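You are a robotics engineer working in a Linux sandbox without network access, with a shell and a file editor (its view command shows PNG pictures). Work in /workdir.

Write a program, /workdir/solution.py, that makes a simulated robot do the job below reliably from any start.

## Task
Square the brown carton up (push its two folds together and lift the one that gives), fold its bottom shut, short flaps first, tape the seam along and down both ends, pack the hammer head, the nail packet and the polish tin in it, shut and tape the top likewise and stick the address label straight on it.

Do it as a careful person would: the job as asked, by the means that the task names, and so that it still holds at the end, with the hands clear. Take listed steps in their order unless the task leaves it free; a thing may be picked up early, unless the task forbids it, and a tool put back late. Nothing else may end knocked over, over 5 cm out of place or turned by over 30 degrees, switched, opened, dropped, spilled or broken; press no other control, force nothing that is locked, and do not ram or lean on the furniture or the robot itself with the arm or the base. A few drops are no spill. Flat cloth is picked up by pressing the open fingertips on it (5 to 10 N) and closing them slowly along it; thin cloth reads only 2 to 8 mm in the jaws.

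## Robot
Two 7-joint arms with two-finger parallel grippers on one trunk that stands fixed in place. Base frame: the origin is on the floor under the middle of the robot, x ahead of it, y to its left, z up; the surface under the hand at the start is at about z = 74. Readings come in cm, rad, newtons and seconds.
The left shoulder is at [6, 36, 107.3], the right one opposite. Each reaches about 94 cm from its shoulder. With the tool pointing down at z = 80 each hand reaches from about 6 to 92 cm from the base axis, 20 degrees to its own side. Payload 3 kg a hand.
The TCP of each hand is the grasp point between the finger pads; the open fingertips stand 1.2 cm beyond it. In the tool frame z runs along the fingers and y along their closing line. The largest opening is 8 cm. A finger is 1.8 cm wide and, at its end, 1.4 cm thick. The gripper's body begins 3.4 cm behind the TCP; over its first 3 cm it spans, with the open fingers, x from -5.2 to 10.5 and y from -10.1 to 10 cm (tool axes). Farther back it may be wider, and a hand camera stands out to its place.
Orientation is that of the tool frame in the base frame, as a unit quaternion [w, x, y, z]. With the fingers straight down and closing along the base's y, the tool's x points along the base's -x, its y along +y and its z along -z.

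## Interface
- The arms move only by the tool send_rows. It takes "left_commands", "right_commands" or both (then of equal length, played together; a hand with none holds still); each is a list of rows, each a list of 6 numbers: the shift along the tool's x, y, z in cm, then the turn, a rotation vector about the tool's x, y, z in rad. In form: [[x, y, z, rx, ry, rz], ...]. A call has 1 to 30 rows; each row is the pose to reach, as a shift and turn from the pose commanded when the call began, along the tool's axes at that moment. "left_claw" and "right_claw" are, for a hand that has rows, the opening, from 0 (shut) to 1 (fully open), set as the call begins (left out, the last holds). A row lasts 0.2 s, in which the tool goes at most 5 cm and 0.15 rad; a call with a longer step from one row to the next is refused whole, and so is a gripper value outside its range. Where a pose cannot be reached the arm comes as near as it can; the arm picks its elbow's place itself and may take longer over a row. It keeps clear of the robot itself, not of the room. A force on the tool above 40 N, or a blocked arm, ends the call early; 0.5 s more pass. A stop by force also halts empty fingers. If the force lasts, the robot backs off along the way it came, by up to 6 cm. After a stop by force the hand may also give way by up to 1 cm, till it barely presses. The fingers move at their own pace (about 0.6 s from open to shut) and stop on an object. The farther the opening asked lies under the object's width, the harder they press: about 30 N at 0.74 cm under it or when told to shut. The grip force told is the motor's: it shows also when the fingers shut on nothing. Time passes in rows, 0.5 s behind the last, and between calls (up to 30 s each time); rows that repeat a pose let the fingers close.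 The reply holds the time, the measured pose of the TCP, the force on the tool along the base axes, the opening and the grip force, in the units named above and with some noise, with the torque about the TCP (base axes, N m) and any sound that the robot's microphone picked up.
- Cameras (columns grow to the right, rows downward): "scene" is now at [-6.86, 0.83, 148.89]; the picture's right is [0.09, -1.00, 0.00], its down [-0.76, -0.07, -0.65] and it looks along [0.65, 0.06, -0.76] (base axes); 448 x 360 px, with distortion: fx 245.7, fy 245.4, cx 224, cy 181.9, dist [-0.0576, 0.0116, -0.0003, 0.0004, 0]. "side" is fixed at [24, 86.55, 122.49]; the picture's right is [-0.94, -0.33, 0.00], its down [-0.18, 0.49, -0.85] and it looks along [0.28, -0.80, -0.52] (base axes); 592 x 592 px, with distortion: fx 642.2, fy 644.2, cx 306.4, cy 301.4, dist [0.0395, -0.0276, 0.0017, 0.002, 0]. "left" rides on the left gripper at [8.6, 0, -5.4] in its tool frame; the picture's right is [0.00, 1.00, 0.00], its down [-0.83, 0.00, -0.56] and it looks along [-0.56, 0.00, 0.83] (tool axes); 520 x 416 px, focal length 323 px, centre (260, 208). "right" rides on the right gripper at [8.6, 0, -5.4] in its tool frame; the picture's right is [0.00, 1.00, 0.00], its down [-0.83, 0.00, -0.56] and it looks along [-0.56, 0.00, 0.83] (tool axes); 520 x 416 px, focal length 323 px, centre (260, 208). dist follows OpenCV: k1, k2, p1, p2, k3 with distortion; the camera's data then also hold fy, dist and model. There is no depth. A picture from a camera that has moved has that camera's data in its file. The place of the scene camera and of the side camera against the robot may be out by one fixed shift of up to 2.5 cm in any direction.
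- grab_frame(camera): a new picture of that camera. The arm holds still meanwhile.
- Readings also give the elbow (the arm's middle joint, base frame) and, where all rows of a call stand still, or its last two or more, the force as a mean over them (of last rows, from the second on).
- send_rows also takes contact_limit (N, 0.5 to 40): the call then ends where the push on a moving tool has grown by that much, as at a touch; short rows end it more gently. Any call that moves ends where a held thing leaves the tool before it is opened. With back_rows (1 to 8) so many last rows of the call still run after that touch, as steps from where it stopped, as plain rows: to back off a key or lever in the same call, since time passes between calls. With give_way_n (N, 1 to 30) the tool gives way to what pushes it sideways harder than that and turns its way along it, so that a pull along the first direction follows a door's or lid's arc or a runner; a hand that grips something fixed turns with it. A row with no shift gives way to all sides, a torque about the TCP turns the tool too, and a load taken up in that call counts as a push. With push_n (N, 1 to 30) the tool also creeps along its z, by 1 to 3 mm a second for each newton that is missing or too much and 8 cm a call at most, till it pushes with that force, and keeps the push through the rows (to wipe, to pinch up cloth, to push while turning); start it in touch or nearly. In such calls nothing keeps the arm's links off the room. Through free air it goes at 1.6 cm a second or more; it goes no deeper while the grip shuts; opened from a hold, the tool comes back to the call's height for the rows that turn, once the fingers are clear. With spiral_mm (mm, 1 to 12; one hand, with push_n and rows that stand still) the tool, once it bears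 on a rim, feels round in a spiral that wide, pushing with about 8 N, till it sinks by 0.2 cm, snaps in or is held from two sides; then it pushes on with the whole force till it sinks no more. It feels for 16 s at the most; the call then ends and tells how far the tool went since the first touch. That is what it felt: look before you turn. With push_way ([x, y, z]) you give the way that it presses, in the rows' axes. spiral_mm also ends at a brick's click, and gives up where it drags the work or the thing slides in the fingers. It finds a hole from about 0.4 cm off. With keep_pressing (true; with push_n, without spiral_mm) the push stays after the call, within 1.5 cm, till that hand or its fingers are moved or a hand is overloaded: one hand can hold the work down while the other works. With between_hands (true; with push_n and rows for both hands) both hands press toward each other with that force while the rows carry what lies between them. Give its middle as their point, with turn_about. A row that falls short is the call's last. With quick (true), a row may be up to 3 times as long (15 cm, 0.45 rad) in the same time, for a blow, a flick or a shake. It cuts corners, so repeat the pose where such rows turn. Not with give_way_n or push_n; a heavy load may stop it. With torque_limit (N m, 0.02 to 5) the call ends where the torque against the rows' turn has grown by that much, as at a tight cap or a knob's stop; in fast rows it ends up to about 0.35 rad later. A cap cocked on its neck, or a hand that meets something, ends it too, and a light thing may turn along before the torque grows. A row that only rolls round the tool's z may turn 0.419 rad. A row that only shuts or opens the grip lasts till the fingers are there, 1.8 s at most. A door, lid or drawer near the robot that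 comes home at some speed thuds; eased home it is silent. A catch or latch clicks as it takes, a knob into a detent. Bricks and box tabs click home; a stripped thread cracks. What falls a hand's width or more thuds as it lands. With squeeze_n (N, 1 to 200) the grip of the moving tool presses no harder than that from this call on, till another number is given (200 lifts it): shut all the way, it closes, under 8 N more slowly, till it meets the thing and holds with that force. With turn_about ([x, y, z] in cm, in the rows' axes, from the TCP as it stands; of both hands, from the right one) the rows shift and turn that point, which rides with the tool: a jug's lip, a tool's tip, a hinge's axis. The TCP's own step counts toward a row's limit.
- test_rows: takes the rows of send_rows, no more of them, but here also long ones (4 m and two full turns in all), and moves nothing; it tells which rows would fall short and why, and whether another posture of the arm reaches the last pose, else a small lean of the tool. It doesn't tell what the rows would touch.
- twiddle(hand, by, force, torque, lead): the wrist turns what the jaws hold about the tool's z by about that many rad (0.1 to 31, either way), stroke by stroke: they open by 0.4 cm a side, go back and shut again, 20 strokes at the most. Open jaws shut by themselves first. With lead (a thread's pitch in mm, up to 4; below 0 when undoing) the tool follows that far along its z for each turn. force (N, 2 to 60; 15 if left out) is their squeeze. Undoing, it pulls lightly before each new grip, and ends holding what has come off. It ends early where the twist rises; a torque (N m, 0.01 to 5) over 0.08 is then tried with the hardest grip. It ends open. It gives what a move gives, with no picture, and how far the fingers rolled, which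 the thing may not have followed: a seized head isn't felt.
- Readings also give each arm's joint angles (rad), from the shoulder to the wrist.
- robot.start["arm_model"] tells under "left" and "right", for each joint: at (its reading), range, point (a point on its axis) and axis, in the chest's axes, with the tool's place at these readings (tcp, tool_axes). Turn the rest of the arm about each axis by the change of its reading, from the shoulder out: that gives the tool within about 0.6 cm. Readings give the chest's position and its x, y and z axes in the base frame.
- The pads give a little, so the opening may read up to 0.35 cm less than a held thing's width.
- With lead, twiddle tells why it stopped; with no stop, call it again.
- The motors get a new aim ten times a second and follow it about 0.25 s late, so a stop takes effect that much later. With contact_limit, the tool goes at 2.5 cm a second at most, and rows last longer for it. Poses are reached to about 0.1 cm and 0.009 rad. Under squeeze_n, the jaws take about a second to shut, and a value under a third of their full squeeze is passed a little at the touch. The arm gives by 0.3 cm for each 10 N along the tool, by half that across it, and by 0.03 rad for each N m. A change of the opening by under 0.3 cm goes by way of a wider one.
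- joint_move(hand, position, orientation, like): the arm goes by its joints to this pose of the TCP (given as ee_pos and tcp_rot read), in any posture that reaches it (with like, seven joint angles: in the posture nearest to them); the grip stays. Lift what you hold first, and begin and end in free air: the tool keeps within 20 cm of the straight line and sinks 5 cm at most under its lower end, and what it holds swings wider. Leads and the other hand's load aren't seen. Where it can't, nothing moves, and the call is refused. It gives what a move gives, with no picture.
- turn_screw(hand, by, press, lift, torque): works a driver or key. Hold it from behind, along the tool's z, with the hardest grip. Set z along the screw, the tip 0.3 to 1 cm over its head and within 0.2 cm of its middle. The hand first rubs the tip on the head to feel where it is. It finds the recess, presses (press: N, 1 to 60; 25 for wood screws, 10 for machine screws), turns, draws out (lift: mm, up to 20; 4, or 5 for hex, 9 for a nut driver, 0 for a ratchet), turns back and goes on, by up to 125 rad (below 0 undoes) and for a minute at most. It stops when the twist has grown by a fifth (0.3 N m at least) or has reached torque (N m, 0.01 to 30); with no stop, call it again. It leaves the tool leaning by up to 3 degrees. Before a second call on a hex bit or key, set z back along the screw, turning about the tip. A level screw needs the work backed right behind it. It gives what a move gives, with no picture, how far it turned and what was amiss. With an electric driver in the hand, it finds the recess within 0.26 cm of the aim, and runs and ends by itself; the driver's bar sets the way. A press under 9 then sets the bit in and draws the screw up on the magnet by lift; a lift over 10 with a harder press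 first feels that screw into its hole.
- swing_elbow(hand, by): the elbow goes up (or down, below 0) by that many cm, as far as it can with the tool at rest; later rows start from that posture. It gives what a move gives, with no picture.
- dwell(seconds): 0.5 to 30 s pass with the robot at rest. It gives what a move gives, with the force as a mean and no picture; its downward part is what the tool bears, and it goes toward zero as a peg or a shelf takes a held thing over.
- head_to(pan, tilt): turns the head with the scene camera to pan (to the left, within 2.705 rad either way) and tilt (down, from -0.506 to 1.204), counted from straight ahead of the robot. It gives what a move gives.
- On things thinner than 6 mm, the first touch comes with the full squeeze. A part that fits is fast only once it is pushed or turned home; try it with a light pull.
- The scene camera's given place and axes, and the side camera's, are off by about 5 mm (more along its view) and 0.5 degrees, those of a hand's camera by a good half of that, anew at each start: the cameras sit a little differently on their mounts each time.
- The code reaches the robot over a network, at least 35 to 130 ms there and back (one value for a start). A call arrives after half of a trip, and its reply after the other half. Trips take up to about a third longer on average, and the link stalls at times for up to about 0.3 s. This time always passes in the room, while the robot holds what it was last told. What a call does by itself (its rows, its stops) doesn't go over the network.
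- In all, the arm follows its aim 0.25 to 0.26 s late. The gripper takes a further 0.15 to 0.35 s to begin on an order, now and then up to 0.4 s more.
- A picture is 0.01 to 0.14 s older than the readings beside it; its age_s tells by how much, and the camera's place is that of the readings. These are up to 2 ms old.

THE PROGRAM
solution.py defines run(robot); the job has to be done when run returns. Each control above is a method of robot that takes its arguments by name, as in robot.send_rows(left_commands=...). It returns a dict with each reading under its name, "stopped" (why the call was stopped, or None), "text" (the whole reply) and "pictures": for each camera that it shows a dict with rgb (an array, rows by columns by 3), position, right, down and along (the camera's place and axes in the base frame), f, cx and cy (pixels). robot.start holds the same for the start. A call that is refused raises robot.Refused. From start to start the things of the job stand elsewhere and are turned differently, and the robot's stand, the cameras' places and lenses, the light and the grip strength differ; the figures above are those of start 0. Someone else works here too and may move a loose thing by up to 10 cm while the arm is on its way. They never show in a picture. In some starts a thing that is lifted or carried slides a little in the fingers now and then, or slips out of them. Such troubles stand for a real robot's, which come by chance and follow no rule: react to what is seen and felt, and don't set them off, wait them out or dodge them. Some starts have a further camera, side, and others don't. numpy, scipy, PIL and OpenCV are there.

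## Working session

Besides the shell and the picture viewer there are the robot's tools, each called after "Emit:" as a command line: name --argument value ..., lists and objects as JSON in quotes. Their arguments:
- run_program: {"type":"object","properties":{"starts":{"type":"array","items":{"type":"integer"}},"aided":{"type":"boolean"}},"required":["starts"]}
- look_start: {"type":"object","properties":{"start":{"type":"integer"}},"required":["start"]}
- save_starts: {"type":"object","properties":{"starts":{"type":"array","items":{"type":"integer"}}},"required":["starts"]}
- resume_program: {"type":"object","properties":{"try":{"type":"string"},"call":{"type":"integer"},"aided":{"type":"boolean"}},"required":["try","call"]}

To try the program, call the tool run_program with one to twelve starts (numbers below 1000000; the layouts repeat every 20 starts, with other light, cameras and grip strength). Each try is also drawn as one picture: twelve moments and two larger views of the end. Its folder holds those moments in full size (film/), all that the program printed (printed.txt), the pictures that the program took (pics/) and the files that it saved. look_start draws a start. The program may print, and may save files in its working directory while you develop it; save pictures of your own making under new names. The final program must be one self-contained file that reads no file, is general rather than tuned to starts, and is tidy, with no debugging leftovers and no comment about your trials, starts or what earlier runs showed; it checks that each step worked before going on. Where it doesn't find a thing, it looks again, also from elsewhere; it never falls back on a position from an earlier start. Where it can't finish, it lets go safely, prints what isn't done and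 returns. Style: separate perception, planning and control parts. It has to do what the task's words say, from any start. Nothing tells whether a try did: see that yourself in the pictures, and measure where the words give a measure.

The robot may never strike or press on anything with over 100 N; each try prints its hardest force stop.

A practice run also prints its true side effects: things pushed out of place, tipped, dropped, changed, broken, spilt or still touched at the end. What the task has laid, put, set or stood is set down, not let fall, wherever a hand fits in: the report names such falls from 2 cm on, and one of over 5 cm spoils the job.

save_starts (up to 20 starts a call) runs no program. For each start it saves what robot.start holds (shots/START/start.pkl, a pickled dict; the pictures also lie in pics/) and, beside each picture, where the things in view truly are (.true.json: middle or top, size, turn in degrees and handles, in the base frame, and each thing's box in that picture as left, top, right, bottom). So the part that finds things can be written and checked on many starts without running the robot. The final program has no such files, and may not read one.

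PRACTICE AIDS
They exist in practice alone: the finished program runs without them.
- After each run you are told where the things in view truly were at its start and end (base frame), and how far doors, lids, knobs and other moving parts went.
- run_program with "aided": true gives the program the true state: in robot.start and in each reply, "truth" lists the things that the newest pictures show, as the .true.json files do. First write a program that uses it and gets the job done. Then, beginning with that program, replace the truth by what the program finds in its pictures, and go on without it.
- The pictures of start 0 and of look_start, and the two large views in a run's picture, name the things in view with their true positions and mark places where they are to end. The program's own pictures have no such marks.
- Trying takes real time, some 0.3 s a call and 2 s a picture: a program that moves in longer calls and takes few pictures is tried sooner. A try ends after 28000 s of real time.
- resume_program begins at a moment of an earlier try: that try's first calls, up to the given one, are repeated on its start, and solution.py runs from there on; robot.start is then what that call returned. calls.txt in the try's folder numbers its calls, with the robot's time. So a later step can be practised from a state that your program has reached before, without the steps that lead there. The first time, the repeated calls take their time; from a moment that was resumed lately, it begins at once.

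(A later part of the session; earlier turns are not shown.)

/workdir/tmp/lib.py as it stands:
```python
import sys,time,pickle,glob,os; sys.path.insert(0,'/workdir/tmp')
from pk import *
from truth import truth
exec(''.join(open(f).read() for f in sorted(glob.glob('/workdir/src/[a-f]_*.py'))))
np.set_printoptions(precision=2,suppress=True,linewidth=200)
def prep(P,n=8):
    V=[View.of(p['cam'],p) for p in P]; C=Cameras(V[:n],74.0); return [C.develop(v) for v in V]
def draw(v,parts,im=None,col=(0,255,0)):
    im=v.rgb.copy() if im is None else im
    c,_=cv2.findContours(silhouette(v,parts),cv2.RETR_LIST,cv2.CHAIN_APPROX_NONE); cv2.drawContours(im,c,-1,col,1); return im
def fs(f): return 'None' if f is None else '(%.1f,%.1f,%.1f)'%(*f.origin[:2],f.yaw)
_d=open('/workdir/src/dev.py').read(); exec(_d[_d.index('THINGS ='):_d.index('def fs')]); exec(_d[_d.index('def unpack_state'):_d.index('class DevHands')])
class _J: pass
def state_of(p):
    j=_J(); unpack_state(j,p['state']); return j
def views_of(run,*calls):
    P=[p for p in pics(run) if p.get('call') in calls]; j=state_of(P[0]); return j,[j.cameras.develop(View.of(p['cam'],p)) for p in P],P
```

```bash
cd /workdir && sed -n 1,350p src/f_job.py
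```

```text
# ======================================================================================================
# The job
# ======================================================================================================

def check(condition, complaint):
    if not condition:
        raise Trouble(complaint)


class Job:
    """The steps of the job, each of which looks first, acts and then checks its result."""

    def __init__(self, robot):
        self.hands = Hands(robot)
        self.first_views = [View.of(hand, picture) for hand, picture in robot.start['pictures'].items() if hand in SIDE]
        self.arms = {hand: Arm(robot.start['arm_model'][hand], vec(*robot.start['chest position'])) for hand in SIDE}
        self.cameras = self.table = self.site = self.carton = None
        self.expected = None    # the state that the carton is being brought into
        self.pinning = False    # whether the left hand is holding the flaps down
        self.places = {}        # the frame of each thing that lies on the table
        self.held = None        # the hand that carries something, that thing and the pose for putting it back
        self.seat = Seat()
        self.rests = {}         # where each thing lay that was taken up and is not back yet

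    def steps(self):
        return [('find the things', self.survey),
                ('square the carton up', self.square_up),
                ('stand the carton on its top', self.stand_up),
                ('fold the short bottom flaps', self.fold_short_flaps),
                ('turn the seam into reach', self.spin),
                ('shut and tape the bottom', self.shut_and_tape),
                ('turn the carton upright', self.overturn),
                ('spread the long top flaps', self.splay),
                *[(f'pack the {item.name}', lambda item=item: self.pack(item)) for item in ITEMS],
                ('fold the short top flaps', self.fold_short_flaps),
                ('shut and tape the top', self.shut_and_tape),
                ('stick the label on', self.label)]

    # ---- looking

    @property
    def height(self):
        """The height at which the hands pass over the carton and the small things."""
        tops = [np.vstack(carton.bulk)[:, 2].max() for carton in (self.carton, self.expected) if carton]
        return max([TABLE_HEIGHT + FEEDER_TOP] + tops) + HEADROOM

    @property
    def free_arms(self):
        return {hand: arm for hand, arm in self.arms.items() if hand == 'right' or not self.pinning}

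    def view(self, hand):
        return self.cameras.develop(self.hands.view(hand))

    def parts(self, *leaving_out):
        """The parts of all that is on the table or will be put back on it, but for some things."""
        parts = [part for thing, place in (*self.places.items(), *self.rests.items()) if thing not in leaving_out for part in place.place(thing.bulk)]
        return parts + (self.carton.bulk if self.carton and FLAT not in leaving_out else [])

    def obstacles(self, *leaving_out, also=()):
        return Obstacles([*self.parts(*leaving_out), *PEDESTALS, *also])

    def point_cameras(self, frame, poses):
        """Bring the hands that are free as near to their poses as they can get, each on its own side; returns those hands."""
        poses = {hand: pose for hand, pose in poses.items() if hand in self.free_arms}
        for hand, pose in poses.items():
            if SIDE[hand] * (self.hands.aim[hand][0] - frame.origin)[1] < -12:
                self.hands.travel(self.height, frame, **{hand: pose})
        with contextlib.suppress(Short):
            self.hands.travel(self.height, frame, FULL_OPENING, hold=3, **poses)
        return list(poses)

    def photograph(self, viewpoints):
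        middle = Frame(vec(0, 6, TABLE_HEIGHT))
        return [self.hands.view(hand) for numbers in viewpoints for hand in self.point_cameras(middle, survey_poses(*numbers))]

    def find(self, thing, views, reach=None):
        """Look for a thing in some views, within a reach of its last place or anywhere, and note where it is."""
        allowed = on_table(self.table) & (within(self.places[thing], reach) if reach else True)
        arguments = (views, TABLE_HEIGHT, self.parts(thing), allowed)
        found = (find_feeder(*arguments) if thing is FEEDER else find_flat(*arguments, self.places.get(FLAT)) if thing is FLAT
                 else find_thing(thing, *arguments))
        if found:
            self.places[thing] = found
        return found

    def find_again(self, thing, views):
        """Look for a thing near its last place, and then all over the table."""
        found = self.find(thing, views, 14)
        for viewpoints in (SURVEY, SECOND_SURVEY):
            if not found:
                views = views + [self.cameras.develop(view) for view in self.photograph(viewpoints)]
                found = self.find(thing, views)
        check(found, f'the {thing.name} is not to be seen')
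        return found

    def look_out(self):
        """Views from opposite corners of the site, by the hands that are free."""
        hands = self.point_cameras(lookout_frame(self.site), lookout_poses())
        for hand in hands:
            self.hands.unwind(hand)
        return [self.view(hand) for hand in hands]

    def look_at_carton(self, *alternatives):
        """Find the carton as it should be now, as it was, or in one of some other states; returns the views."""
        guesses, views = [guess for guess in (self.expected, self.carton, *alternatives) if guess], self.look_out()
        known = hand_parts(self.hands.pose('left'), self.hands.width('left')) if self.pinning else ()
        found = find_carton(views, guesses, known)
        if not found:
            views += [self.cameras.develop(view) for view in self.photograph(SURVEY)]
            found = find_carton(views, guesses, known)
        check(found, 'the carton does not look as it should')
        self.carton, self.expected = found, None
        return views

    def sees_inside(self, item):
        """Look down into the carton for an item."""
        pose = self.carton.frame.pose(viewpoint((-3, 0, 33), 0, 20))
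        self.make_way('left', pose)
        self.hands.travel(self.height, opening=FULL_OPENING, hold=3, left=pose)
        return coloured_area([self.view('left')], item.colour, self.carton.frame.moved(3.5 * EZ), LENGTH / 2 - 1, WIDTH / 2 - 1) > 9

    def survey(self):
        views, wanted = list(self.first_views), (LEAFLET, FEEDER, GUN, FLAT, TIN, PACKET, HAMMER)
        for viewpoints in (SURVEY, SECOND_SURVEY):
            views += self.photograph(viewpoints)
            self.cameras, self.places = Cameras(views, TABLE_HEIGHT), {}
            developed = [self.cameras.develop(view) for view in views]
            self.table = find_table(developed, TABLE_HEIGHT)
            missing = [thing.name for thing in wanted if not self.find(thing, developed)]
            if not missing:
                break
        check(not missing, 'not found: ' + ', '.join(missing))

    def choose_site(self, work, yaws, movable):
        """Choose the best frame for some work: clear of what must stay put and, if that can be, of movable things and near
        the carton. Returns its room (1 is ample)."""
        near = self.carton.frame if self.carton else self.places[FLAT]
        loose = [Obstacles(self.places[thing].place(thing.bulk)) for thing in movable]

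        def cost(frame):
            return 0.005 * frame.gap(near) + 0.1 * sum(thing.clearance(frame.to_base(work.low_space)) < 1.3 for thing in loose)

        self.site, room = work.best_frame(self.arms, Obstacles(self.parts(FLAT, *movable)), self.table, yaws, cost)
        return room

    # ---- handling loose things

    def make_way(self, hand, goal):
        """Park the other hand if it stands near the way to a goal."""
        other, = set(SIDE) - {hand}
        if not self.pinning and SIDE[hand] * (goal[0] - self.hands.aim[other][0])[1] < 33:
            aside = np.clip(SIDE[other] * goal[0][1] + 34, 54, 68)
            self.hands.travel(self.height, **{other: (vec(44, aside * SIDE[other], TABLE_HEIGHT + 35), upright())})

    def approach(self, thing, plan, height):
        """Bring a hand over a thing until it has seen it stay in place. plan() gives the hand, its pose and maybe more."""
        for _ in range(4):
            planned = plan()
            check(planned, f'no hand gets at the {thing.name}')
            hand, pose, *more = planned
            before = self.places[thing]
            self.make_way(hand, pose)
            over = shifted(pose, height * EZ)
            self.hands.travel(self.height, opening=FULL_OPENING, hold=3, **{hand: over})
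            now = self.find_again(thing, [self.view(hand)]).nearest_turn(before, min(thing.period, 180) if thing in ITEMS else 360)
            if before.gap(now) < 1.2 and abs(now.yaw - before.yaw) < 10 and np.allclose(self.hands.aim[hand][0], over[0], atol=1):
                return hand, now.pose(before.local_pose(pose)), *more
        raise Trouble(f'the {thing.name} does not stay in one place')

    def pick_up(self, thing, height):
        """Grasp a thing on the table, after dragging it to where a hand gets at it if need be; returns that hand."""
        def grasp():
            return plan_grasps(thing, [self.places[thing]], self.obstacles(thing), self.free_arms)[0]

        def plan():
            if not grasp():
                self.clear_away([GUN] if thing is GUN else [item for item in ITEMS if item in self.places], self.site.origin[None], self.carton.bulk)
            return grasp()

        hand, pose = self.approach(thing, plan, height)
        self.hands.go(hand, shifted(pose, 4.5 * EZ), opening=grasp_opening(thing))
        check(not self.hands.touch(hand, pose, 6, step=0.6), f'the fingers met something beside the {thing.name}')
        self.hands.grip(hand, 0)
        check(min(grasp_width(thing), thing.size[2]) - 0.6 < self.hands.width(hand) < grasp_width(thing) + 0.6, f'the {thing.name} is not in the fingers')
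        self.held = hand, thing, self.rests.setdefault(thing, self.places[thing]).pose(self.places[thing].local_pose(pose))
        return hand

    def set_down(self, hand, pose):
        """Lower what a hand holds until it, or the hand, is borne, and let go."""
        self.hands.touch(hand, shifted(pose, -1.5 * EZ), 3)
        self.hands.grip(hand, self.hands.width(hand) + 1.0, 4)
        self.held = None
        self.hands.shift(hand, 14 * EZ)

    def put_back(self):
        hand, thing, pose = self.held
        self.hands.go(hand, shifted(pose, 18 * EZ), shifted(pose, 2.5 * EZ), hold=3)
        self.set_down(hand, pose)
        self.places[thing] = self.rests[thing]

    def drag(self, thing, plan):
        """Drag a thing under the fingertips; plan() gives the hand, its pose and the shift."""
        hand, pose, shift = self.approach(thing, plan, 15 if thing is GUN else 13)
        if thing is GUN:
            self.rests.setdefault(GUN, self.places[GUN])
        self.make_way(hand, shifted(pose, shift))
        self.hands.go(hand, shifted(pose, 0.8 * EZ), opening=DRAG_OPENING)
        self.hands.push(8, **{hand: []})
        with contextlib.suppress(Trouble):     # the look that follows tells how far the thing came
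            self.hands.push(8, step=1.0, hold=2, **{hand: [shifted(self.hands.aim[hand], shift)]})
        self.places[thing] = Frame(self.places[thing].origin + (self.hands.aim[hand][0] - pose[0]) * (1, 1, 0), self.places[thing].yaw)
        self.hands.shift(hand, 3 * EZ, (15 if thing is GUN else 13) * EZ)
        self.hands.grip(hand, FULL_OPENING)
        self.find_again(thing, [self.view(hand)])

    def clear_away(self, things, space, bulk):
        """Drag things out of a space (points), to where a hand can lift them beside some bulk. Returns whether any needed it."""
        def good(thing, places, spare, *ignored):
            grasps = plan_grasps(thing, places, self.obstacles(FLAT, thing, *ignored, also=bulk), self.free_arms, spare)
            return [grasp and Obstacles(place.place(thing.bulk)).clearance(space) > 1 + 1.5 * spare for place, grasp in zip(places, grasps)]

        def plan(thing, *ignored):
            plans = (plan_drag(thing, self.places[thing], self.obstacles(thing, *ignored), self.table, self.free_arms,
                               lambda places: good(thing, places, spare, *ignored)) for spare in (0.9, 0.3))
            return next(filter(None, plans), None)

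        for drags in range(9):
            misplaced = [thing for thing in things if not good(thing, [self.places[thing]], 0)[0]]
            if not misplaced:
                return drags > 0
            thing = max(misplaced, key=lambda thing: self.places[thing].gap(self.site))
            if not plan(thing):
                others = [item for item in ITEMS if item in things and item is not thing]
                past_others = plan(thing, *others)
                check(past_others, f'there is no free place for the {thing.name}')
                body = self.places[thing].to_base(1.5 * cloud(thing.bulk))
                self.clear_away(others, np.vstack([space, *[body + share * past_others[2] for share in np.linspace(0, 1, 9)]]), bulk)
            self.drag(thing, lambda: plan(thing))
        raise Trouble('the things stay in the way')

    # ---- squaring up

    def lay_out(self):
        """Slide the flat carton to a site with room for opening it, after clearing the way there."""
        work, yaws = squaring_work(), (-15, -10, -5, 0)
        if self.choose_site(work, yaws, ITEMS) < 0.45:
            self.choose_site(work, yaws, (*ITEMS, GUN))
        for _ in range(5):
            flat = self.places[FLAT]
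            turn = wrap(self.site.yaw - flat.yaw)
            in_place = flat.gap(self.site) < 0.9 and abs(turn) < 3
            goal = flat if in_place else Frame(self.site.origin, flat.yaw + np.clip(turn, -100, 100))
            way, swept = plan_slide(flat, goal, self.parts(FLAT, *ITEMS), self.parts(FLAT, LEAFLET, FEEDER, GUN), self.table)
            self.clear_away((*ITEMS, GUN), np.vstack([swept, self.site.to_base(work.low_space)]), [])
            if self.find_again(FLAT, self.look_out()).gap(flat) > 1.2:
                continue
            if in_place:
                return
            self.slide(self.places[FLAT], way)
            self.find_again(FLAT, self.look_out())
        raise Trouble('the flat carton did not follow the fingers')

    def slide(self, flat, way):
        hands = self.hands
        hands.travel(self.height, flat, 2.5, **sliding_poses(way[-1].yaw - flat.yaw, 2.2))
        hands.push(8, left=[], right=[])
        for first in range(0, len(way), 20):
            grip, part = {hand: flat.local_pose(hands.aim[hand]) for hand in SIDE}, way[first:first + 20]
            hands.push(8, step=2.0, swing=0.1, hold=2, **together(*[held_at(frame, grip) for frame in part]))
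            flat = self.places[FLAT] = part[-1]

    def break_open(self, flat):
        """Push the flat carton's folds together and lift the right one, which gives."""
        hands = self.hands
        hands.travel(self.height, flat, 4.8, **fold_grip(1.1, 0.8))
        hands.move(flat, step=0.4, **together(fold_grip(1.1), fold_grip(0.5)))
        hands.move(flat, step=0.15, hold=3, **together(fold_grip(-0.3)))
        check(2 < hands.load('left', 'right') < 24, 'the folds are not between the fingers')
        slack = (10 - hands.load('left', 'right')) * FOLD_GIVE
        hands.move(flat, step=0.15, **together(fold_grip(-0.3 - slack)))
        hands.shift('right', 1.2 * EZ, step=0.3)
        hands.move(flat, step=0.1, hold=5, **together(opening_poses(*OPENING[0, :-1], 1.22 + slack)))
        hands.move(flat, step=0.15, **together(opening_poses(*OPENING[0])))
        self.expected = Carton(flat, (30,))
        hands.move(flat, hold=3, **opening_way(OPENING[:4]))
        check(1.5 < hands.load('left', 'right') < 15, 'the fold did not give')

    def square_up(self):
        """Open the carton and bend its walls past square, since they spring back."""
        hands = self.hands
        if self.carton:
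            middle = self.site.to_local(self.carton.frame.origin)[1]
            flat, keys = self.carton.frame.moved(-middle * EY), reopening_keys(self.carton.bends[0], middle)
            hands.travel(self.height, flat, 4.8, **opening_poses(*keys[0, :-1], -1.5))
            hands.move(flat, step=0.3, **together(opening_poses(*keys[0])))
        else:
            self.lay_out()
            flat, keys = self.places[FLAT], OPENING[3:]
            self.break_open(flat)
            del self.places[FLAT]
        self.expected = Carton(flat.moved(LYING_PLACE), (84,))
        hands.move(flat, hold=3, **opening_way(keys))
        hands.wait(25)
        hands.move(flat, hold=3, **opening_way(EASING))
        hands.move(step=0.6, **{hand: [shifted(hands.aim[hand], flat.axes @ by)] for hand, by in (('left', (0, 5, 3)), ('right', (0, -6, 0)))})
        self.look_at_carton()
        check(72 < self.carton.bends[0] < 105, 'the carton is not square')

    def turn_over(self, grip, middle, result, end, heights, opening):
        """Squeeze the carton at the height of its middle, turn it as grip says at some heights, and set it down in an end frame."""
        hands, squeeze = self.hands, -0.5
        start, end = self.carton.frame.moved(middle * EZ), end.moved(result.stance.middle * EZ)
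        hands.travel(self.height, start, opening, **grip(0, 1.8))
        hands.move(start, step=0.3, hold=3, **together(grip(0, squeeze)))
        check(6 < hands.load('left', 'right') < 25, 'the carton is not between the hands')
        self.expected, frames = result, [start.toward(end, share) for share in np.linspace(0, 1, len(heights))]
        hands.move(step=1.5, swing=0.1, hold=2, **together(*[
            held_at(Frame(vec(*frame.origin[:2], TABLE_HEIGHT + height), frame.yaw), grip(share, squeeze))
            for frame, share, height in zip(frames, np.linspace(0, 1, len(heights)), heights)]))
        hands.move(end.moved(EZ), step=1.5, **together(grip(1, squeeze)))
        hands.move(end, step=0.4, hold=2, **together(grip(1, squeeze)))
        hands.move(end, step=0.6, **together(grip(1, 1.0), held_at(Frame(5 * EZ), grip(1, 2.5))))
        self.look_at_carton()

    def stand_up(self):
        if self.carton.stance is None:
            shares, end = np.linspace(0, 1, 10), self.site.moved(STANDING_PLACE)
            self.turn_over(standing_grip, FLANK, Carton(end.moved(turn=-90), OPEN, BOTTOM_UP), end,
                           FLANK + 1 + 4.3 * shares + 3 * sin(180 * shares), 4.4)
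        check(self.carton.stance is BOTTOM_UP, 'the carton does not stand')

    def overturn(self):
        self.look_at_carton()
        if self.carton.stance is BOTTOM_UP:
            self.turn_over(overturning_grip, BOTTOM_UP.middle, Carton(self.site, OPEN, UPRIGHT), self.site.moved(0.1 * EZ),
                           17.5 - 2.5 * np.linspace(0, 1, 21) ** 3, FULL_OPENING)
        check(self.carton.stance is UPRIGHT, 'the carton is not upright')

    # ---- folding

    def sweep(self, poses, *keys, **options):
        """Move through poses(angle, reach) for some (angle, reach) keys."""
        return self.hands.move(self.carton.frame, step=1.0, hold=2, **options, **together(*[poses(*key) for key in keys]))

    def fold_short_flaps(self):
        """Bend the short flaps far past level and hold them, so that they stay level when let go."""
        def poses(angle, reach):
            return short_flap_poses(self.carton.stance, angle, reach)
```

```bash
cd /workdir && sed -n 351,700p src/f_job.py
```

```text
        self.expected = replace(self.carton, bends=self.carton.bends[:2] + (88,))
        self.hands.travel(self.height, self.carton.frame, FULL_OPENING, **poses(-15, 5.5))
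        self.sweep(poses, (0, 5), (30, 4.5), (60, 4), (90, 3.3), (110, 3.2), (128, 3.2))
        for angle in range(136, 169, 8):
            self.sweep(poses, (angle, 3.2))
            if self.hands.load('left', 'right') > 12:
                break
        self.hands.wait(15)
        self.sweep(poses, (110, 3), (70, 3), (30, 5))
        self.hands.move(**{hand: [shifted(self.hands.aim[hand], by) for by in ((0, 0, 5), (0, 10 * side, 8))] for hand, side in SIDE.items()})
        self.look_at_carton()
        check(self.carton.bends[2] > 65, 'the short flaps did not stay folded')

    def spin(self):
        """Turn the carton on the table by one of its long flaps."""
        work = seam_work()
        self.choose_site(work, (-5, 0, 5, 10), ITEMS)
        hands, start, end = self.hands, self.carton.frame, self.site
        swept = [start.toward(end, share).to_base(cloud([box((-END, END), (-FLANK, FLANK), (1,))])) for share in np.linspace(0, 1, 9)]
        if self.clear_away(ITEMS, np.vstack([*swept, end.to_base(work.low_space)]), Carton(end, SPREAD, UPRIGHT).bulk):
            self.look_at_carton()
            start = self.carton.frame
        self.make_way('left', start.pose(flap_pinch(10)))
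        hands.travel(self.height, start, 4, left=flap_pinch(10))
        check(not hands.touch('left', flap_pinch(5.1), 4, start), 'the fingers met the flap')
        hands.grip('left', 0)
        check(0.1 < hands.width('left') < 1, 'the flap is not in the fingers')
        self.expected = replace(self.carton, frame=end)
        hands.go('left', *[start.toward(end, share).pose(flap_pinch(5.1)) for share in np.linspace(0, 1, 9)], swing=0.08, hold=2)
        hands.grip('left', 3.2, 4)
        self.look_at_carton()
        check(abs(self.carton.frame.yaw - end.yaw) < 10 and self.carton.frame.gap(end) < 3, 'the carton did not turn with its flap')

    def splay(self):
        """Bend the long flaps outward until they stay level, so that a hand can reach deep into the carton."""
        self.expected = replace(self.carton, bends=SPREAD)
        self.hands.travel(self.height, self.carton.frame, 4, **splaying_poses(10, 9))
        self.sweep(splaying_poses, (10, 6), (-10, 5.5), (-30, 5), *[(angle, 4.2) for angle in range(-50, -156, -15)])
        self.hands.wait(10)
        self.sweep(splaying_poses, *[(angle, 4.5) for angle in range(-140, -49, 15)], (-40, 9))
        self.look_at_carton()
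        check(max(self.carton.bends[:2]) < -70, 'the long flaps did not stay spread')

    def fold_long_flaps(self, *which):
        """Raise the long flaps on the sides of some hands if they are spread, fold them and hold them down."""
        def raising(*key):
            return {hand: raising_poses(*key)[hand] for hand in which}

        def folding(*key):
            return {hand: long_flap_poses(self.carton.stance, *key)[hand] for hand in which}

        bends = dict(zip(SIDE, self.carton.bends))
        self.expected = replace(self.carton, bends=(*{**bends, **dict.fromkeys(which, AJAR[0])}.values(), AJAR[2]))
        start = min(bends[hand] for hand in which)
        if start < -50:
            self.hands.travel(self.height, self.carton.frame, 4, **raising(SPREAD[0], 8))
            self.sweep(raising, *[(angle, np.interp(angle, (-75, -40), (6.4, 5.5))) for angle in np.linspace(SPREAD[0], 8, 9)])
            self.hands.wait(5)
            self.sweep(raising, (-15, 5.5), (-35, 5.5), (-45, 8.5))
        start = np.clip(start, -20, 0) - 22
        self.hands.travel(self.height, self.carton.frame, 1.0, **folding(start, 9))
        self.sweep(folding, (start, 5.5))
        jammed = self.sweep(folding, (-10, 5.5), (15, 5), (30, 5), (45, 5), (60, 5), (75, 4.6), limits={'contact_limit': 16})
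        check(not jammed, 'the long flaps catch on the short ones')
        self.sweep(folding, (85, 4.2), (93, 4))
        self.hands.wait(10)
        self.carton, self.expected = self.expected, None

    def shut_long_flaps(self):
        """Fold both long flaps, and end with the left hand pressing on both, astride the seam."""
        hands, frame, stance = self.hands, self.carton.frame, self.carton.stance

        def straddle(*key):
            return {'left': straddling_pose(stance, *key)}

        if self.carton.bends[0] < -50:
            # The contents keep the short flaps from being creased enough to stay level, so one hand holds them down.
            hands.travel(self.height, frame, FULL_OPENING, left=holding_pose(3))
            hands.go('left', holding_pose(-0.7), frame=frame, step=0.8)
            self.fold_long_flaps('right')
            hands.push(12, keep=True, right=[])
            hands.shift('left', (0, 1, 3), (0, 9, 10), frame=frame)
            self.fold_long_flaps('left')
        else:
            self.fold_long_flaps('left', 'right')
            hands.push(12, keep=True, right=[])
        hands.go('left', *[long_flap_poses(stance, *key)['left'] for key in ((60, 5), (30, 5), (0, 6), (-10, 8))], frame=frame, step=1.0)
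        hands.travel(frame.origin[2] + stance.top + 10, frame, STRADDLE_OPENING, **straddle(-10, 8))
        self.sweep(straddle, (-5, 6), (20, 5.2), (40, 5), (60, 4.5), (75, 4.2), (88, 3.8))
        self.pin()
        check(abs(frame.to_local(hands.pose('left')[0])[2] - straddle(90, 3.8)['left'][0][2]) < 0.7, 'the long flaps do not lie flat')
        hands.shift('right', (1, -1, 3), (3, -8, 8), frame=frame)
        self.carton = replace(self.carton, bends=SHUT)

    def pin(self):
        self.hands.push(17, keep=True, left=[])
        self.pinning = True

    # ---- taping

    def roller(self):
        """The (x, z, tilt) at which the right hand means the gun's roller to be, in the carton's frame."""
        return self.seat.roller(self.carton.frame.local_pose(self.hands.aim['right']))

    def roll(self, *keys, force=None, **options):
        """Take the roller through (x, z, tilt) keys, pressing down if a force is given."""
        poses, frame = [self.seat.pose(*key) for key in keys], self.carton.frame
        if force:
            return self.hands.push(force, frame=frame, **{'step': 0.5, 'hold': 3, **options}, right=poses)
        return self.hands.go('right', *poses, frame=frame, **{'step': 0.4, 'swing': 0.05, 'hold': 4, **options})

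    def twist_gun(self, twist, key):
        """Take the roller to a key, with the hand turned on past the gun. A gun that hangs slides out a little as it is twisted."""
        self.seat = Seat(self.seat.slid + SLIDE * abs(twist - self.seat.twist) * cos(key[2]) ** 2, twist)
        self.roll(key)

    def drag_on_roller(self):
        return self.carton.frame.axes[:, 0] @ self.hands.force('right')

    def roll_along_wall(self, end, tilt, *heights):
        """Feel for the far (1) or the near (-1) wall and press the roller along it through some heights; returns the wall's x.

        The wall pries the handle open in a weak grip. The hand then turns on, which wedges the handle between the pads.
        """
        def moment():
            return 100 * self.carton.frame.axes[:, 1] @ self.hands.torque('right')

        unloaded = moment()
        met = self.hands.touch('right', self.seat.pose(self.roller()[0] - 3.2 * end, heights[0], tilt), 2.5, self.carton.frame, 0.25)
        check(met, 'the roller does not meet the wall')
        touching, depth, twist = self.roller()[0], TAPE_PRESSURE * roller_give(tilt), 0.0
        for z in heights:
            for _ in range(6):
                self.twist_gun(end * twist, (touching - end * depth, z, tilt))
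                pressure = end * np.average([self.drag_on_roller(), (moment() - unloaded) / self.seat.lever(tilt)[2]], weights=(1, 2))
                missing = TAPE_PRESSURE - pressure
                if -1.5 < missing < 0.6 or missing > 0 and twist == MOST_TWIST:
                    break
                if missing > 0 and depth == MOST_GIVE:
                    twist = min(twist + 5 * missing, MOST_TWIST)
                else:
                    depth = min(depth + missing * roller_give(tilt), MOST_GIVE)
            check(3.5 < pressure < 9, 'the roller does not bear on the wall')
        return touching - end * ROLLER_RADIUS

    def tape_far_end(self):
        """Roll up the far wall and over its edge; returns the edge's x."""
        top, low = self.carton.stance.top, leg_end(self.carton.stance)
        self.roll(*taping_keys(self.carton.stance)[:3], step=4, swing=0.12)
        edge = self.roll_along_wall(1, FAR_TILT, *np.linspace(low, top - 0.6, 4))
        if self.seat.twist:
            self.twist_gun(0, self.roller())
        self.roll((self.roller()[0], top + 0.5, TOP_TILT), (edge + 0.1, top + 1.3, TOP_TILT), (edge, top + 1.8, TOP_TILT))
        for inward in (0.5, 1.0, 1.6):
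            self.roll((self.roller()[0], top + 2, TOP_TILT), (edge - inward, top + 2, TOP_TILT), (edge - inward, top + 1.5, TOP_TILT), hold=1)
            self.roll((edge - inward, top + 1.5, TOP_TILT), force=7, hold=6)
            if self.drag_on_roller() < 1.8:
                return edge
        raise Trouble('the roller does not get over the far edge')

    def roll_on_top(self, x, tilt):
        """Roll along the seam; returns how much higher than it should the hand is there."""
        self.roll((x, self.roller()[1], tilt), force=7)
        surplus = self.roller()[1] + 0.2 - ROLLER_RADIUS - self.carton.stance.top
        check(abs(self.drag_on_roller()) < 3.5 and abs(surplus) < 2, 'the roller does not run on the seam')
        return surplus

    def tape_seam(self, edge):
        """Roll to the near edge. On the way the lid tells how far the gun has slid, and the left hand moves aside."""
        self.roll_on_top(7.5, TOP_TILT)
        self.seat = Seat(self.seat.slid + self.roll_on_top(5, TOP_TILT))
        if self.carton.frame.to_local(self.hands.aim['left'][0])[1] < 3:
            self.hands.go('left', *steadying_way(self.carton.stance), frame=self.carton.frame, step=2)
            self.pin()
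        self.roll_on_top(-3, -20)
        self.roll_on_top(edge + 1.2, EDGE_TILT)

    def tape_near_end(self, edge):
        """Roll off the near edge and down the wall, and tip the gun up until its blade cuts the tape."""
        top, low = self.carton.stance.top, leg_end(self.carton.stance)
        level, clear = self.roller()[1], edge - ROLLER_RADIUS - 0.8
        self.roll((edge - 0.6, level, EDGE_TILT), (clear, level, EDGE_TILT - 8), (clear, top - 1.4, NEAR_TILT))
        wall = self.roll_along_wall(-1, NEAR_TILT, top - 1.4, top - 0.7, low + 2, low + 0.3) + 0.4
        self.roll((self.roller()[0], low + 1, -55))
        for tilt in (-45, -41, -39, -37, -35, -34, -33, -32):
            self.roll(cutting_key(wall, low + 1, tilt), step=0.5, hold=2)
            if self.hands.heard('snap'):
                break
            wall += 0.1 * (3.5 + self.drag_on_roller())
        check(self.hands.heard('snap'), 'the tape was not cut')
        self.roll(*taping_keys(self.carton.stance)[-3:], step=3, swing=0.12, hold=1)
        self.seat = Seat()

    def take_gun(self):
        """Pick up the gun wherever it lies, and hold it up near its own place."""
        self.pick_up(GUN, 17)
        (x, y, _), axes = self.held[2]
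        height = TABLE_HEIGHT + self.carton.stance.top + 13
        self.hands.travel(height, hold=3, right=(vec(min(x, 62), y, height), axes))

    def run_gun(self):
        self.look_at_carton()
        self.take_gun()
        near_edge = self.tape_far_end() - 2 * END
        self.tape_seam(near_edge)
        self.tape_near_end(near_edge)

    def return_gun(self):
        if not self.held:
            self.take_gun()
        self.put_back()
        self.hands.shift('right', 3 * EZ, opening=FULL_OPENING, hold=4)
        home, now = self.rests[GUN], self.find_again(GUN, [self.view('right')])
        check(home.gap(now) < 3 and abs(wrap(now.yaw - home.yaw)) < 15, 'the tape gun is not back in its place')
        del self.rests[GUN]

    def shut_and_tape(self):
        if self.carton.bends == SHUT:
            self.hands.travel(self.height, self.carton.frame, STRADDLE_OPENING, left=shifted(straddling_pose(self.carton.stance, 90, 3.8), 0.6 * EZ))
            self.pin()
        else:
            self.shut_long_flaps()
        self.persist('run the tape gun over the seam', self.run_gun, self.free_hand)
        self.persist('put the tape gun back', self.return_gun, self.free_hand)
        self.hands.shift('left', (0, 2, 4), frame=self.carton.frame)
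        self.pinning = False
        self.look_at_carton()
        for hand in self.point_cameras(self.carton.frame, end_viewpoints(self.carton.stance)):
            seam, leg = measure_tape(self.view(hand), self.carton, SIDE[hand])
            self.note('tape', hand, round(seam, 2), round(leg, 2))
            check(seam > 0.85 and leg > 0.75, 'the tape does not run along the seam and down both ends')

    def note(self, *what):
        pass

    # ---- packing

    def bring(self, item):
        """Carry an item into the carton and set it down there."""
        hands, frame = self.hands, self.carton.frame
        hand = self.pick_up(item, 13)
        x, y, yaw = PACKING[item]
        aside = frame.to_local(hands.aim[hand][0])[1]
        height = CARRY_HEIGHT if abs(aside) > 15 else CARRY_HEIGHT + 7
        hands.travel(TABLE_HEIGHT + height, frame, **{hand: (vec(x, np.sign(aside) * 16, height), upright(yaw))})
        hands.go(hand, *[(vec(x, y, z), upright(yaw)) for z in (height, UPRIGHT.top - 1)], frame=frame, step=3, hold=3)
        check(hands.width(hand) > 2, f'the {item.name} slipped out')
        self.set_down(hand, frame.pose((vec(x, y, UPRIGHT.top - 3), upright(yaw))))

    def pack(self, item):
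        if not (item in self.rests and self.sees_inside(item)):
            self.bring(item)
            check(self.sees_inside(item), f'the {item.name} is not in the carton')
        self.look_at_carton()
        del self.places[item], self.rests[item]

    # ---- labelling

    def label(self):
        hands = self.hands
        hand, _ = self.approach(FEEDER, lambda: ('left', self.places[FEEDER].pose((vec(-4, 0, FEEDER_TOP), upright()))), 11)
        feeder, frame = self.places[FEEDER], self.carton.frame
        around, held = label_scoop()
        hands.travel(TABLE_HEIGHT + 20, feeder, 2.2, left=shifted(around, (-3.5, 0, 0)))
        hands.go('left', around, frame=feeder, step=0.8, hold=2)
        hands.go('left', around, held, frame=feeder, step=0.35, hold=4, opening=0)
        hands.shift('left', (0.3, 0, 2), (1.5, 0, 5), (2, 0, 10), frame=feeder, step=0.5, hold=2)
        hands.travel(TABLE_HEIGHT + 22, frame, left=label_laying_pose(5.9, 8))
        hands.go('left', *[label_laying_pose(*key) for key in ((6.3, 5.8), (7.2, 4.5), (7.8, 3.5))], frame=frame, step=0.4, hold=2)
        check(coloured_area([self.view('left')], LABEL.colour, frame.moved(LABEL_PLACE + 3 * EX), 2, 3) > 5, 'the label is not in the fingers')
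        hands.travel(self.height, frame, DRAG_OPENING, right=shifted(label_pinning_pose(5), (0, -2, 0)))
        hands.go('right', label_pinning_pose(0.8), frame=frame, step=1.5)
        hands.push(6, keep=True, right=[])
        hands.grip('left', 1.6, 4)
        hands.shift('left', (-1, 0.5, 0), (-2.5, 1.5, 0), (-4, 4, 1), frame=frame, step=0.4)
        hands.shift('right', 4 * EZ, step=1.5)
        hands.travel(self.height, lookout_frame(self.site), FULL_OPENING, left=lookout_poses()['left'])
        for x in (3.3, 1.1, -1.1, -3.3):
            hands.travel(frame.origin[2] + UPRIGHT.top + 5, frame, 1.6, right=tip_at(LABEL_PLACE + vec(x, 0, 0.6), upright()))
            hands.push(6, right=[])
        views = self.look_at_carton()
        frame = self.carton.frame
        label = find_thing(LABEL, views, frame.origin[2] + UPRIGHT.top, (), within(frame, 11))
        check(label, 'the label is not on the carton')
        self.note('label', frame.to_local(label.origin), wrap(label.yaw - frame.yaw, 180))
        check(abs(wrap(label.yaw - frame.yaw, 180)) < 5, 'the label is not straight')

    # ---- trying again

    def persist(self, name, step, recover):
        """Try a step up to three times, with a recovery before each new try."""
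        for tried in range(3):
            try:
                if tried:
                    recover()
                return step()
            except Trouble as trouble:
                print(f'Trying to {name}: {trouble}.')
        raise Trouble(f'three tries to {name} failed')

    def free_hand(self):
        """Put back what a hand still carries."""
        if self.held and self.hands.width(self.held[0]) > 1:
            hand = self.held[0]
            if self.seat.twist:
                self.twist_gun(0, self.roller())
            x, _, z = self.hands.aim[hand][0] - self.site.origin * EX
            away = np.clip(x / 6, -2, 2)
            self.hands.shift(hand, (away, 0, 1), (away, 0, max(self.height + 13 - z, 9)), step=2)
            self.put_back()
        self.held, self.seat = None, Seat()

    def let_go(self):
        """Put back what a hand still carries and draw both hands out of the work."""
        self.free_hand()
        self.pinning = False
        with contextlib.suppress(Short):
            self.hands.move(step=1.0, **{hand: [shifted(pose, -4 * pose[1][:, 2])] for hand, pose in self.hands.aim.items()})

    def recover(self):
        """Let go, and see what state the carton is in."""
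        self.let_go()
        last = self.carton or self.expected
        if last:
            states = LYING_STATES if not last.stance else (AJAR,) if last.bends == SHUT else ()
            self.look_at_carton(*[replace(last, bends=bends) for bends in states])
            if not self.carton.stance and self.carton.bends[0] < 12:
                self.places[FLAT], self.carton = self.carton.frame, None


def run(robot):
    job = Job(robot)
    steps = job.steps()
    try:
        while steps:
            job.persist(*steps[0], job.recover)
            del steps[0]
    except Trouble:
        print('Not done: ' + '; '.join(name for name, _ in steps) + '.')
        with contextlib.suppress(Trouble):
            job.let_go()
```

```bash
cd /workdir && cat tmp/k9.py; cat tmp/dry.py; ls tmp/*.py | tr '\n' ' '
```

```text
exec(open('/workdir/tmp/lib.py').read())
LAY=pickle.load(open('/workdir/tmp/layouts.pkl','rb')); S0=pickle.load(open('/workdir/shots/0/start.pkl','rb'))
class Bot: start=S0; Refused=ValueError
S=Seat(0.5,12); p=S.pose(3,4,-30); print(S.roller(p), np.round(HANGING@upright()-tool_axes(EY,EZ),3).any())
for k in map(int,sys.argv[1:]):
    o='%2d %s'%(k,LAY[k]['d'].round())
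    for incl,z in ((0,2.9),(15,2.4),(18.5,3.05)):
        GUN_GRIP=vec(-4,-1.7,z),rot(EY,-incl)@upright()
        j=Job(Bot); P=LAY[k]; d=P['d']; j.places={THINGS[n]:Frame(vec(*P[n][0],74),P[n][1]) for n in THINGS if n in P and n!='address label'}
        j.table=np.float32(box((33.5+d[0],103+d[0]),(-50+d[1],66+d[1]),(0,))[[0,1,3,2],None,:2])
        r=j.choose_site(seam_work(),(-5,0,5,10,15),ITEMS); o+='  %s %.2f'%(fs(j.site),r)
    print(o,flush=True)
"""kinematic dry run of the Job with ideal perception: joint margins and clearances per step"""
exec(open('/workdir/tmp/post.py').read())
LAY=pickle.load(open('/workdir/tmp/layouts.pkl','rb')); S0=pickle.load(open('/workdir/shots/0/start.pkl','rb'))
TH={t.name:t for t in (HAMMER,PACKET,TIN,GUN,FEEDER,LEAFLET,FLAT)}
def check(c,complaint):
    if not c and ('free place' in complaint or 'gets at' in complaint): raise Trouble(complaint)
def segdist(a,b,c,d):
    t=np.linspace(0,1,7)[:,None]; A=a+(b-a)*t; B=c+(d-c)*t; return np.linalg.norm(A[:,None]-B[None],axis=2).min()
class Bot: start=S0; Refused=ValueError
class DryHands(Hands):
    def __init__(s,robot):
        super().__init__(robot); s.q={h:vec(*S0[h+'_joint angles']) for h in SIDE}; s.w={h:8. for h in SIDE}; s.rec={}; s.tag=''; s.rows=0; s.clear=True; s.trace=[]
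    def note(s,key,v,extra=''):
        r=s.rec.setdefault(s.tag,{})
        if v<r.get(key,(99,))[0]: r[key]=(v,extra,s.where())
    def where(s):
        f=sys._getframe()
        while f and not isinstance(f.f_locals.get('self'),Job): f=f.f_back
        if f.f_code.co_name in ('sweep','roll'): f=f.f_back
        return '%s:%d'%(f.f_code.co_name,f.f_lineno-f.f_code.co_firstlineno)
    def pose(s,h): return s.aim[h] if hasattr(s,'aim') else super().pose(h)
    def force(s,h): return s.job.carton.frame.axes@vec(5.2,0,0) if s.job.held and s.job.carton and s.job.roller()[1]<s.job.carton.stance.top else np.zeros(3)
    def torque(s,h): return np.zeros(3)
    def width(s,h): return s.w[h]
    def heard(s,x): return 'cut' if abs(s.aim['right'][1][2,0])>cos(42) else ''
    def wait(s,t): s.rows+=t*5
    def view(s,h): return None
    def unwind(s,h):
        s.q[h]=ik(h,*s.aim[h],Arm.EASY)[0] if s.job.always or np.abs(s.q[h][[2,4]]).max()>0.5 else s.q[h]
    def move(s,frame=BASE,step=4.5,swing=0.14,hold=1,opening=None,limits=None,**ways):
        W={h:[frame.pose(p) for p in w] for h,w in ways.items()}
        s.rows+=len(next(iter(s._paths(W,step,swing,hold).values())))+3
        paths=s._paths(W,3.0,0.12,1)
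        for h in ways:
            if opening is not None: s.w[h]=opening
        fixed=Obstacles([p for t,F in s.job.places.items() if t in (LEAFLET,FEEDER) or t is GUN and not s.job.gunning for p in F.place(t.bulk)])
        for k in range(len(next(iter(paths.values())))):
            for h in paths:
                s.aim[h]=paths[h][k]; q=globals()['step'](h,s.q[h],s.aim[h],2); m=margin(q); s.note(h[0].upper(),m.min(),'j%d%s'%(m.argmin()+1,'+' if q[m.argmin()]>RG[m.argmin()].mean() else '-'))
                if m.min()<-0.4: q=ik(h,*s.aim[h],Arm.EASY)[0]
                s.q[h]=q; s.trace.append((s.tag,h,q))
            if s.clear and k%2==0:
                B={h:[s.aim[h][0]+b@s.aim[h][1].T for b in hand_boxes(s.w[h])] for h in SIDE}
                if np.linalg.norm(s.aim['left'][0]-s.aim['right'][0])<38: s.note('hands',Obstacles(B['left']).clearance(hand_points(s.aim['right'],s.w['right'])))
                for h in paths: s.note('fixed',fixed.clearance(hand_points(s.aim[h],s.w[h])),h[0])
                if s.job.held and s.job.gunning: s.note('gun',fixed.clearance(s.aim['right'][0]+(cloud(GUN.bulk)-GUN_GRIP[0])@GUN_GRIP[1]@s.aim['right'][1].T))
                L={h:fkj(h,s.q[h])[3] for h in SIDE}; ch={h:[L[h][1],L[h][3],L[h][5],L[h][6],s.aim[h][0]-8*s.aim[h][1][:,2]] for h in SIDE}
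                s.note('arms',min(segdist(a,b,c,d) for a,b in zip(ch['left'],ch['left'][1:]) for c,d in zip(ch['right'],ch['right'][1:]))-12)
                for h in paths: s.note('links',min(fixed.clearance(np.linspace(ch[h][1],ch[h][2],5)),fixed.clearance(np.array(ch[h][2:4])),ch[h][2][2]-74,ch[h][3][2]-74)-6,h[0])
        return False
class DryJob(Job):
    always=False; gunning=False
    def view(s,h): return None
    def survey(self):
        self.photograph(SURVEY); P=LAY[self.k]; d=P['d']
        self.places={TH[n]:Frame(vec(*P[n][0],74),P[n][1]) for n in TH}; self.table=np.float32(box((33.5+d[0],103+d[0]),(-50+d[1],66+d[1]),(0,))[[0,1,3,2],None,:2])
    def find_again(s,t,v): return s.places[t]
    def look_at_carton(self,*a): self.look_out(); self.carton=self.expected or self.carton; self.expected=None; return []
    def pick_up(s,t,*a): s.gunning=t is GUN; return super().pick_up(t,*a)
    def look_out(s): r=super().look_out(); s.gunning=False; return r
    def choose_site(s,*a): r=super().choose_site(*a); s.sites=getattr(s,'sites','')+fs(s.site)+'%.2f '%r; return r
    def drag(s,item,good): a=s.places[item]; s.gunning=item is GUN; super().drag(item,good); s.gunning=False; s.sites+=' drag %s %.0f '%(item.name,a.gap(s.places[item]))
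def coloured_area(*a): return 20
def measure_tape(*a): return 1,1
def find_thing(*a): return Frame(np.zeros(3))
def dry(k,J=DryJob,clear=True,first=0,last=99):
    j=J(Bot); j.k=k; j.hands=DryHands(Bot); j.hands.job=j; j.hands.clear=clear
    for i,(n,st) in enumerate(j.steps()[:1]+[('-',lambda:0)]+j.steps()[1:]):
        if i>last or 0<i<first: continue
        j.hands.tag='s%d'%i
        try: st()
        except Exception as e: print('  EXC',n,repr(e)); break
    return j
LIMITS=dict(L=0.12,R=0.12,hands=1.0,fixed=1.0,gun=1.0,arms=0.5,links=0.5)
def report(j):
    print(j.k,LAY[j.k]['d'].round(),'site',j.sites,'t=%ds'%(j.hands.rows/5))
    for t,r in j.hands.rec.items():
        o=['%s %.2f %s %s'%(k,*v) for k,v in r.items() if v[0]<LIMITS[k]]
        if o: print('   ',t,' | '.join(o))
if __name__=='__main__':
    for k in map(int,sys.argv[1:]): report(dry(k)); sys.stdout.flush()
tmp/arm.py tmp/armb.py tmp/c1.py tmp/cal.py tmp/crop.py tmp/dbg_drag.py tmp/dry.py tmp/e.py tmp/e1.py tmp/e2.py tmp/e58.py tmp/ed.py tmp/edge.py tmp/g1.py tmp/g2.py tmp/g3.py tmp/g4.py tmp/h1.py tmp/h2.py tmp/h3.py tmp/h4.py tmp/h5.py tmp/h6.py tmp/i1.py tmp/i2.py tmp/j1.py tmp/j2.py tmp/j3.py tmp/j4.py tmp/j5.py tmp/j6.py tmp/k1.py tmp/k2.py tmp/k3.py tmp/k4.py tmp/k5.py tmp/k6.py tmp/k7.py tmp/k8.py tmp/k9.py tmp/lay.py tmp/lib.py tmp/looks.py tmp/mont.py tmp/pk.py tmp/post.py tmp/pp.py tmp/r1.py tmp/r2.py tmp/sites.py tmp/t1.py tmp/t10.py tmp/t11.py tmp/t12.py tmp/t13.py tmp/t14.py tmp/t2.py tmp/t3.py tmp/t4.py tmp/t5.py tmp/t6.py tmp/t7.py tmp/t8.py tmp/t9.py tmp/truth.py tmp/x1.py tmp/x2.py tmp/x3.py tmp/x4.py 
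```

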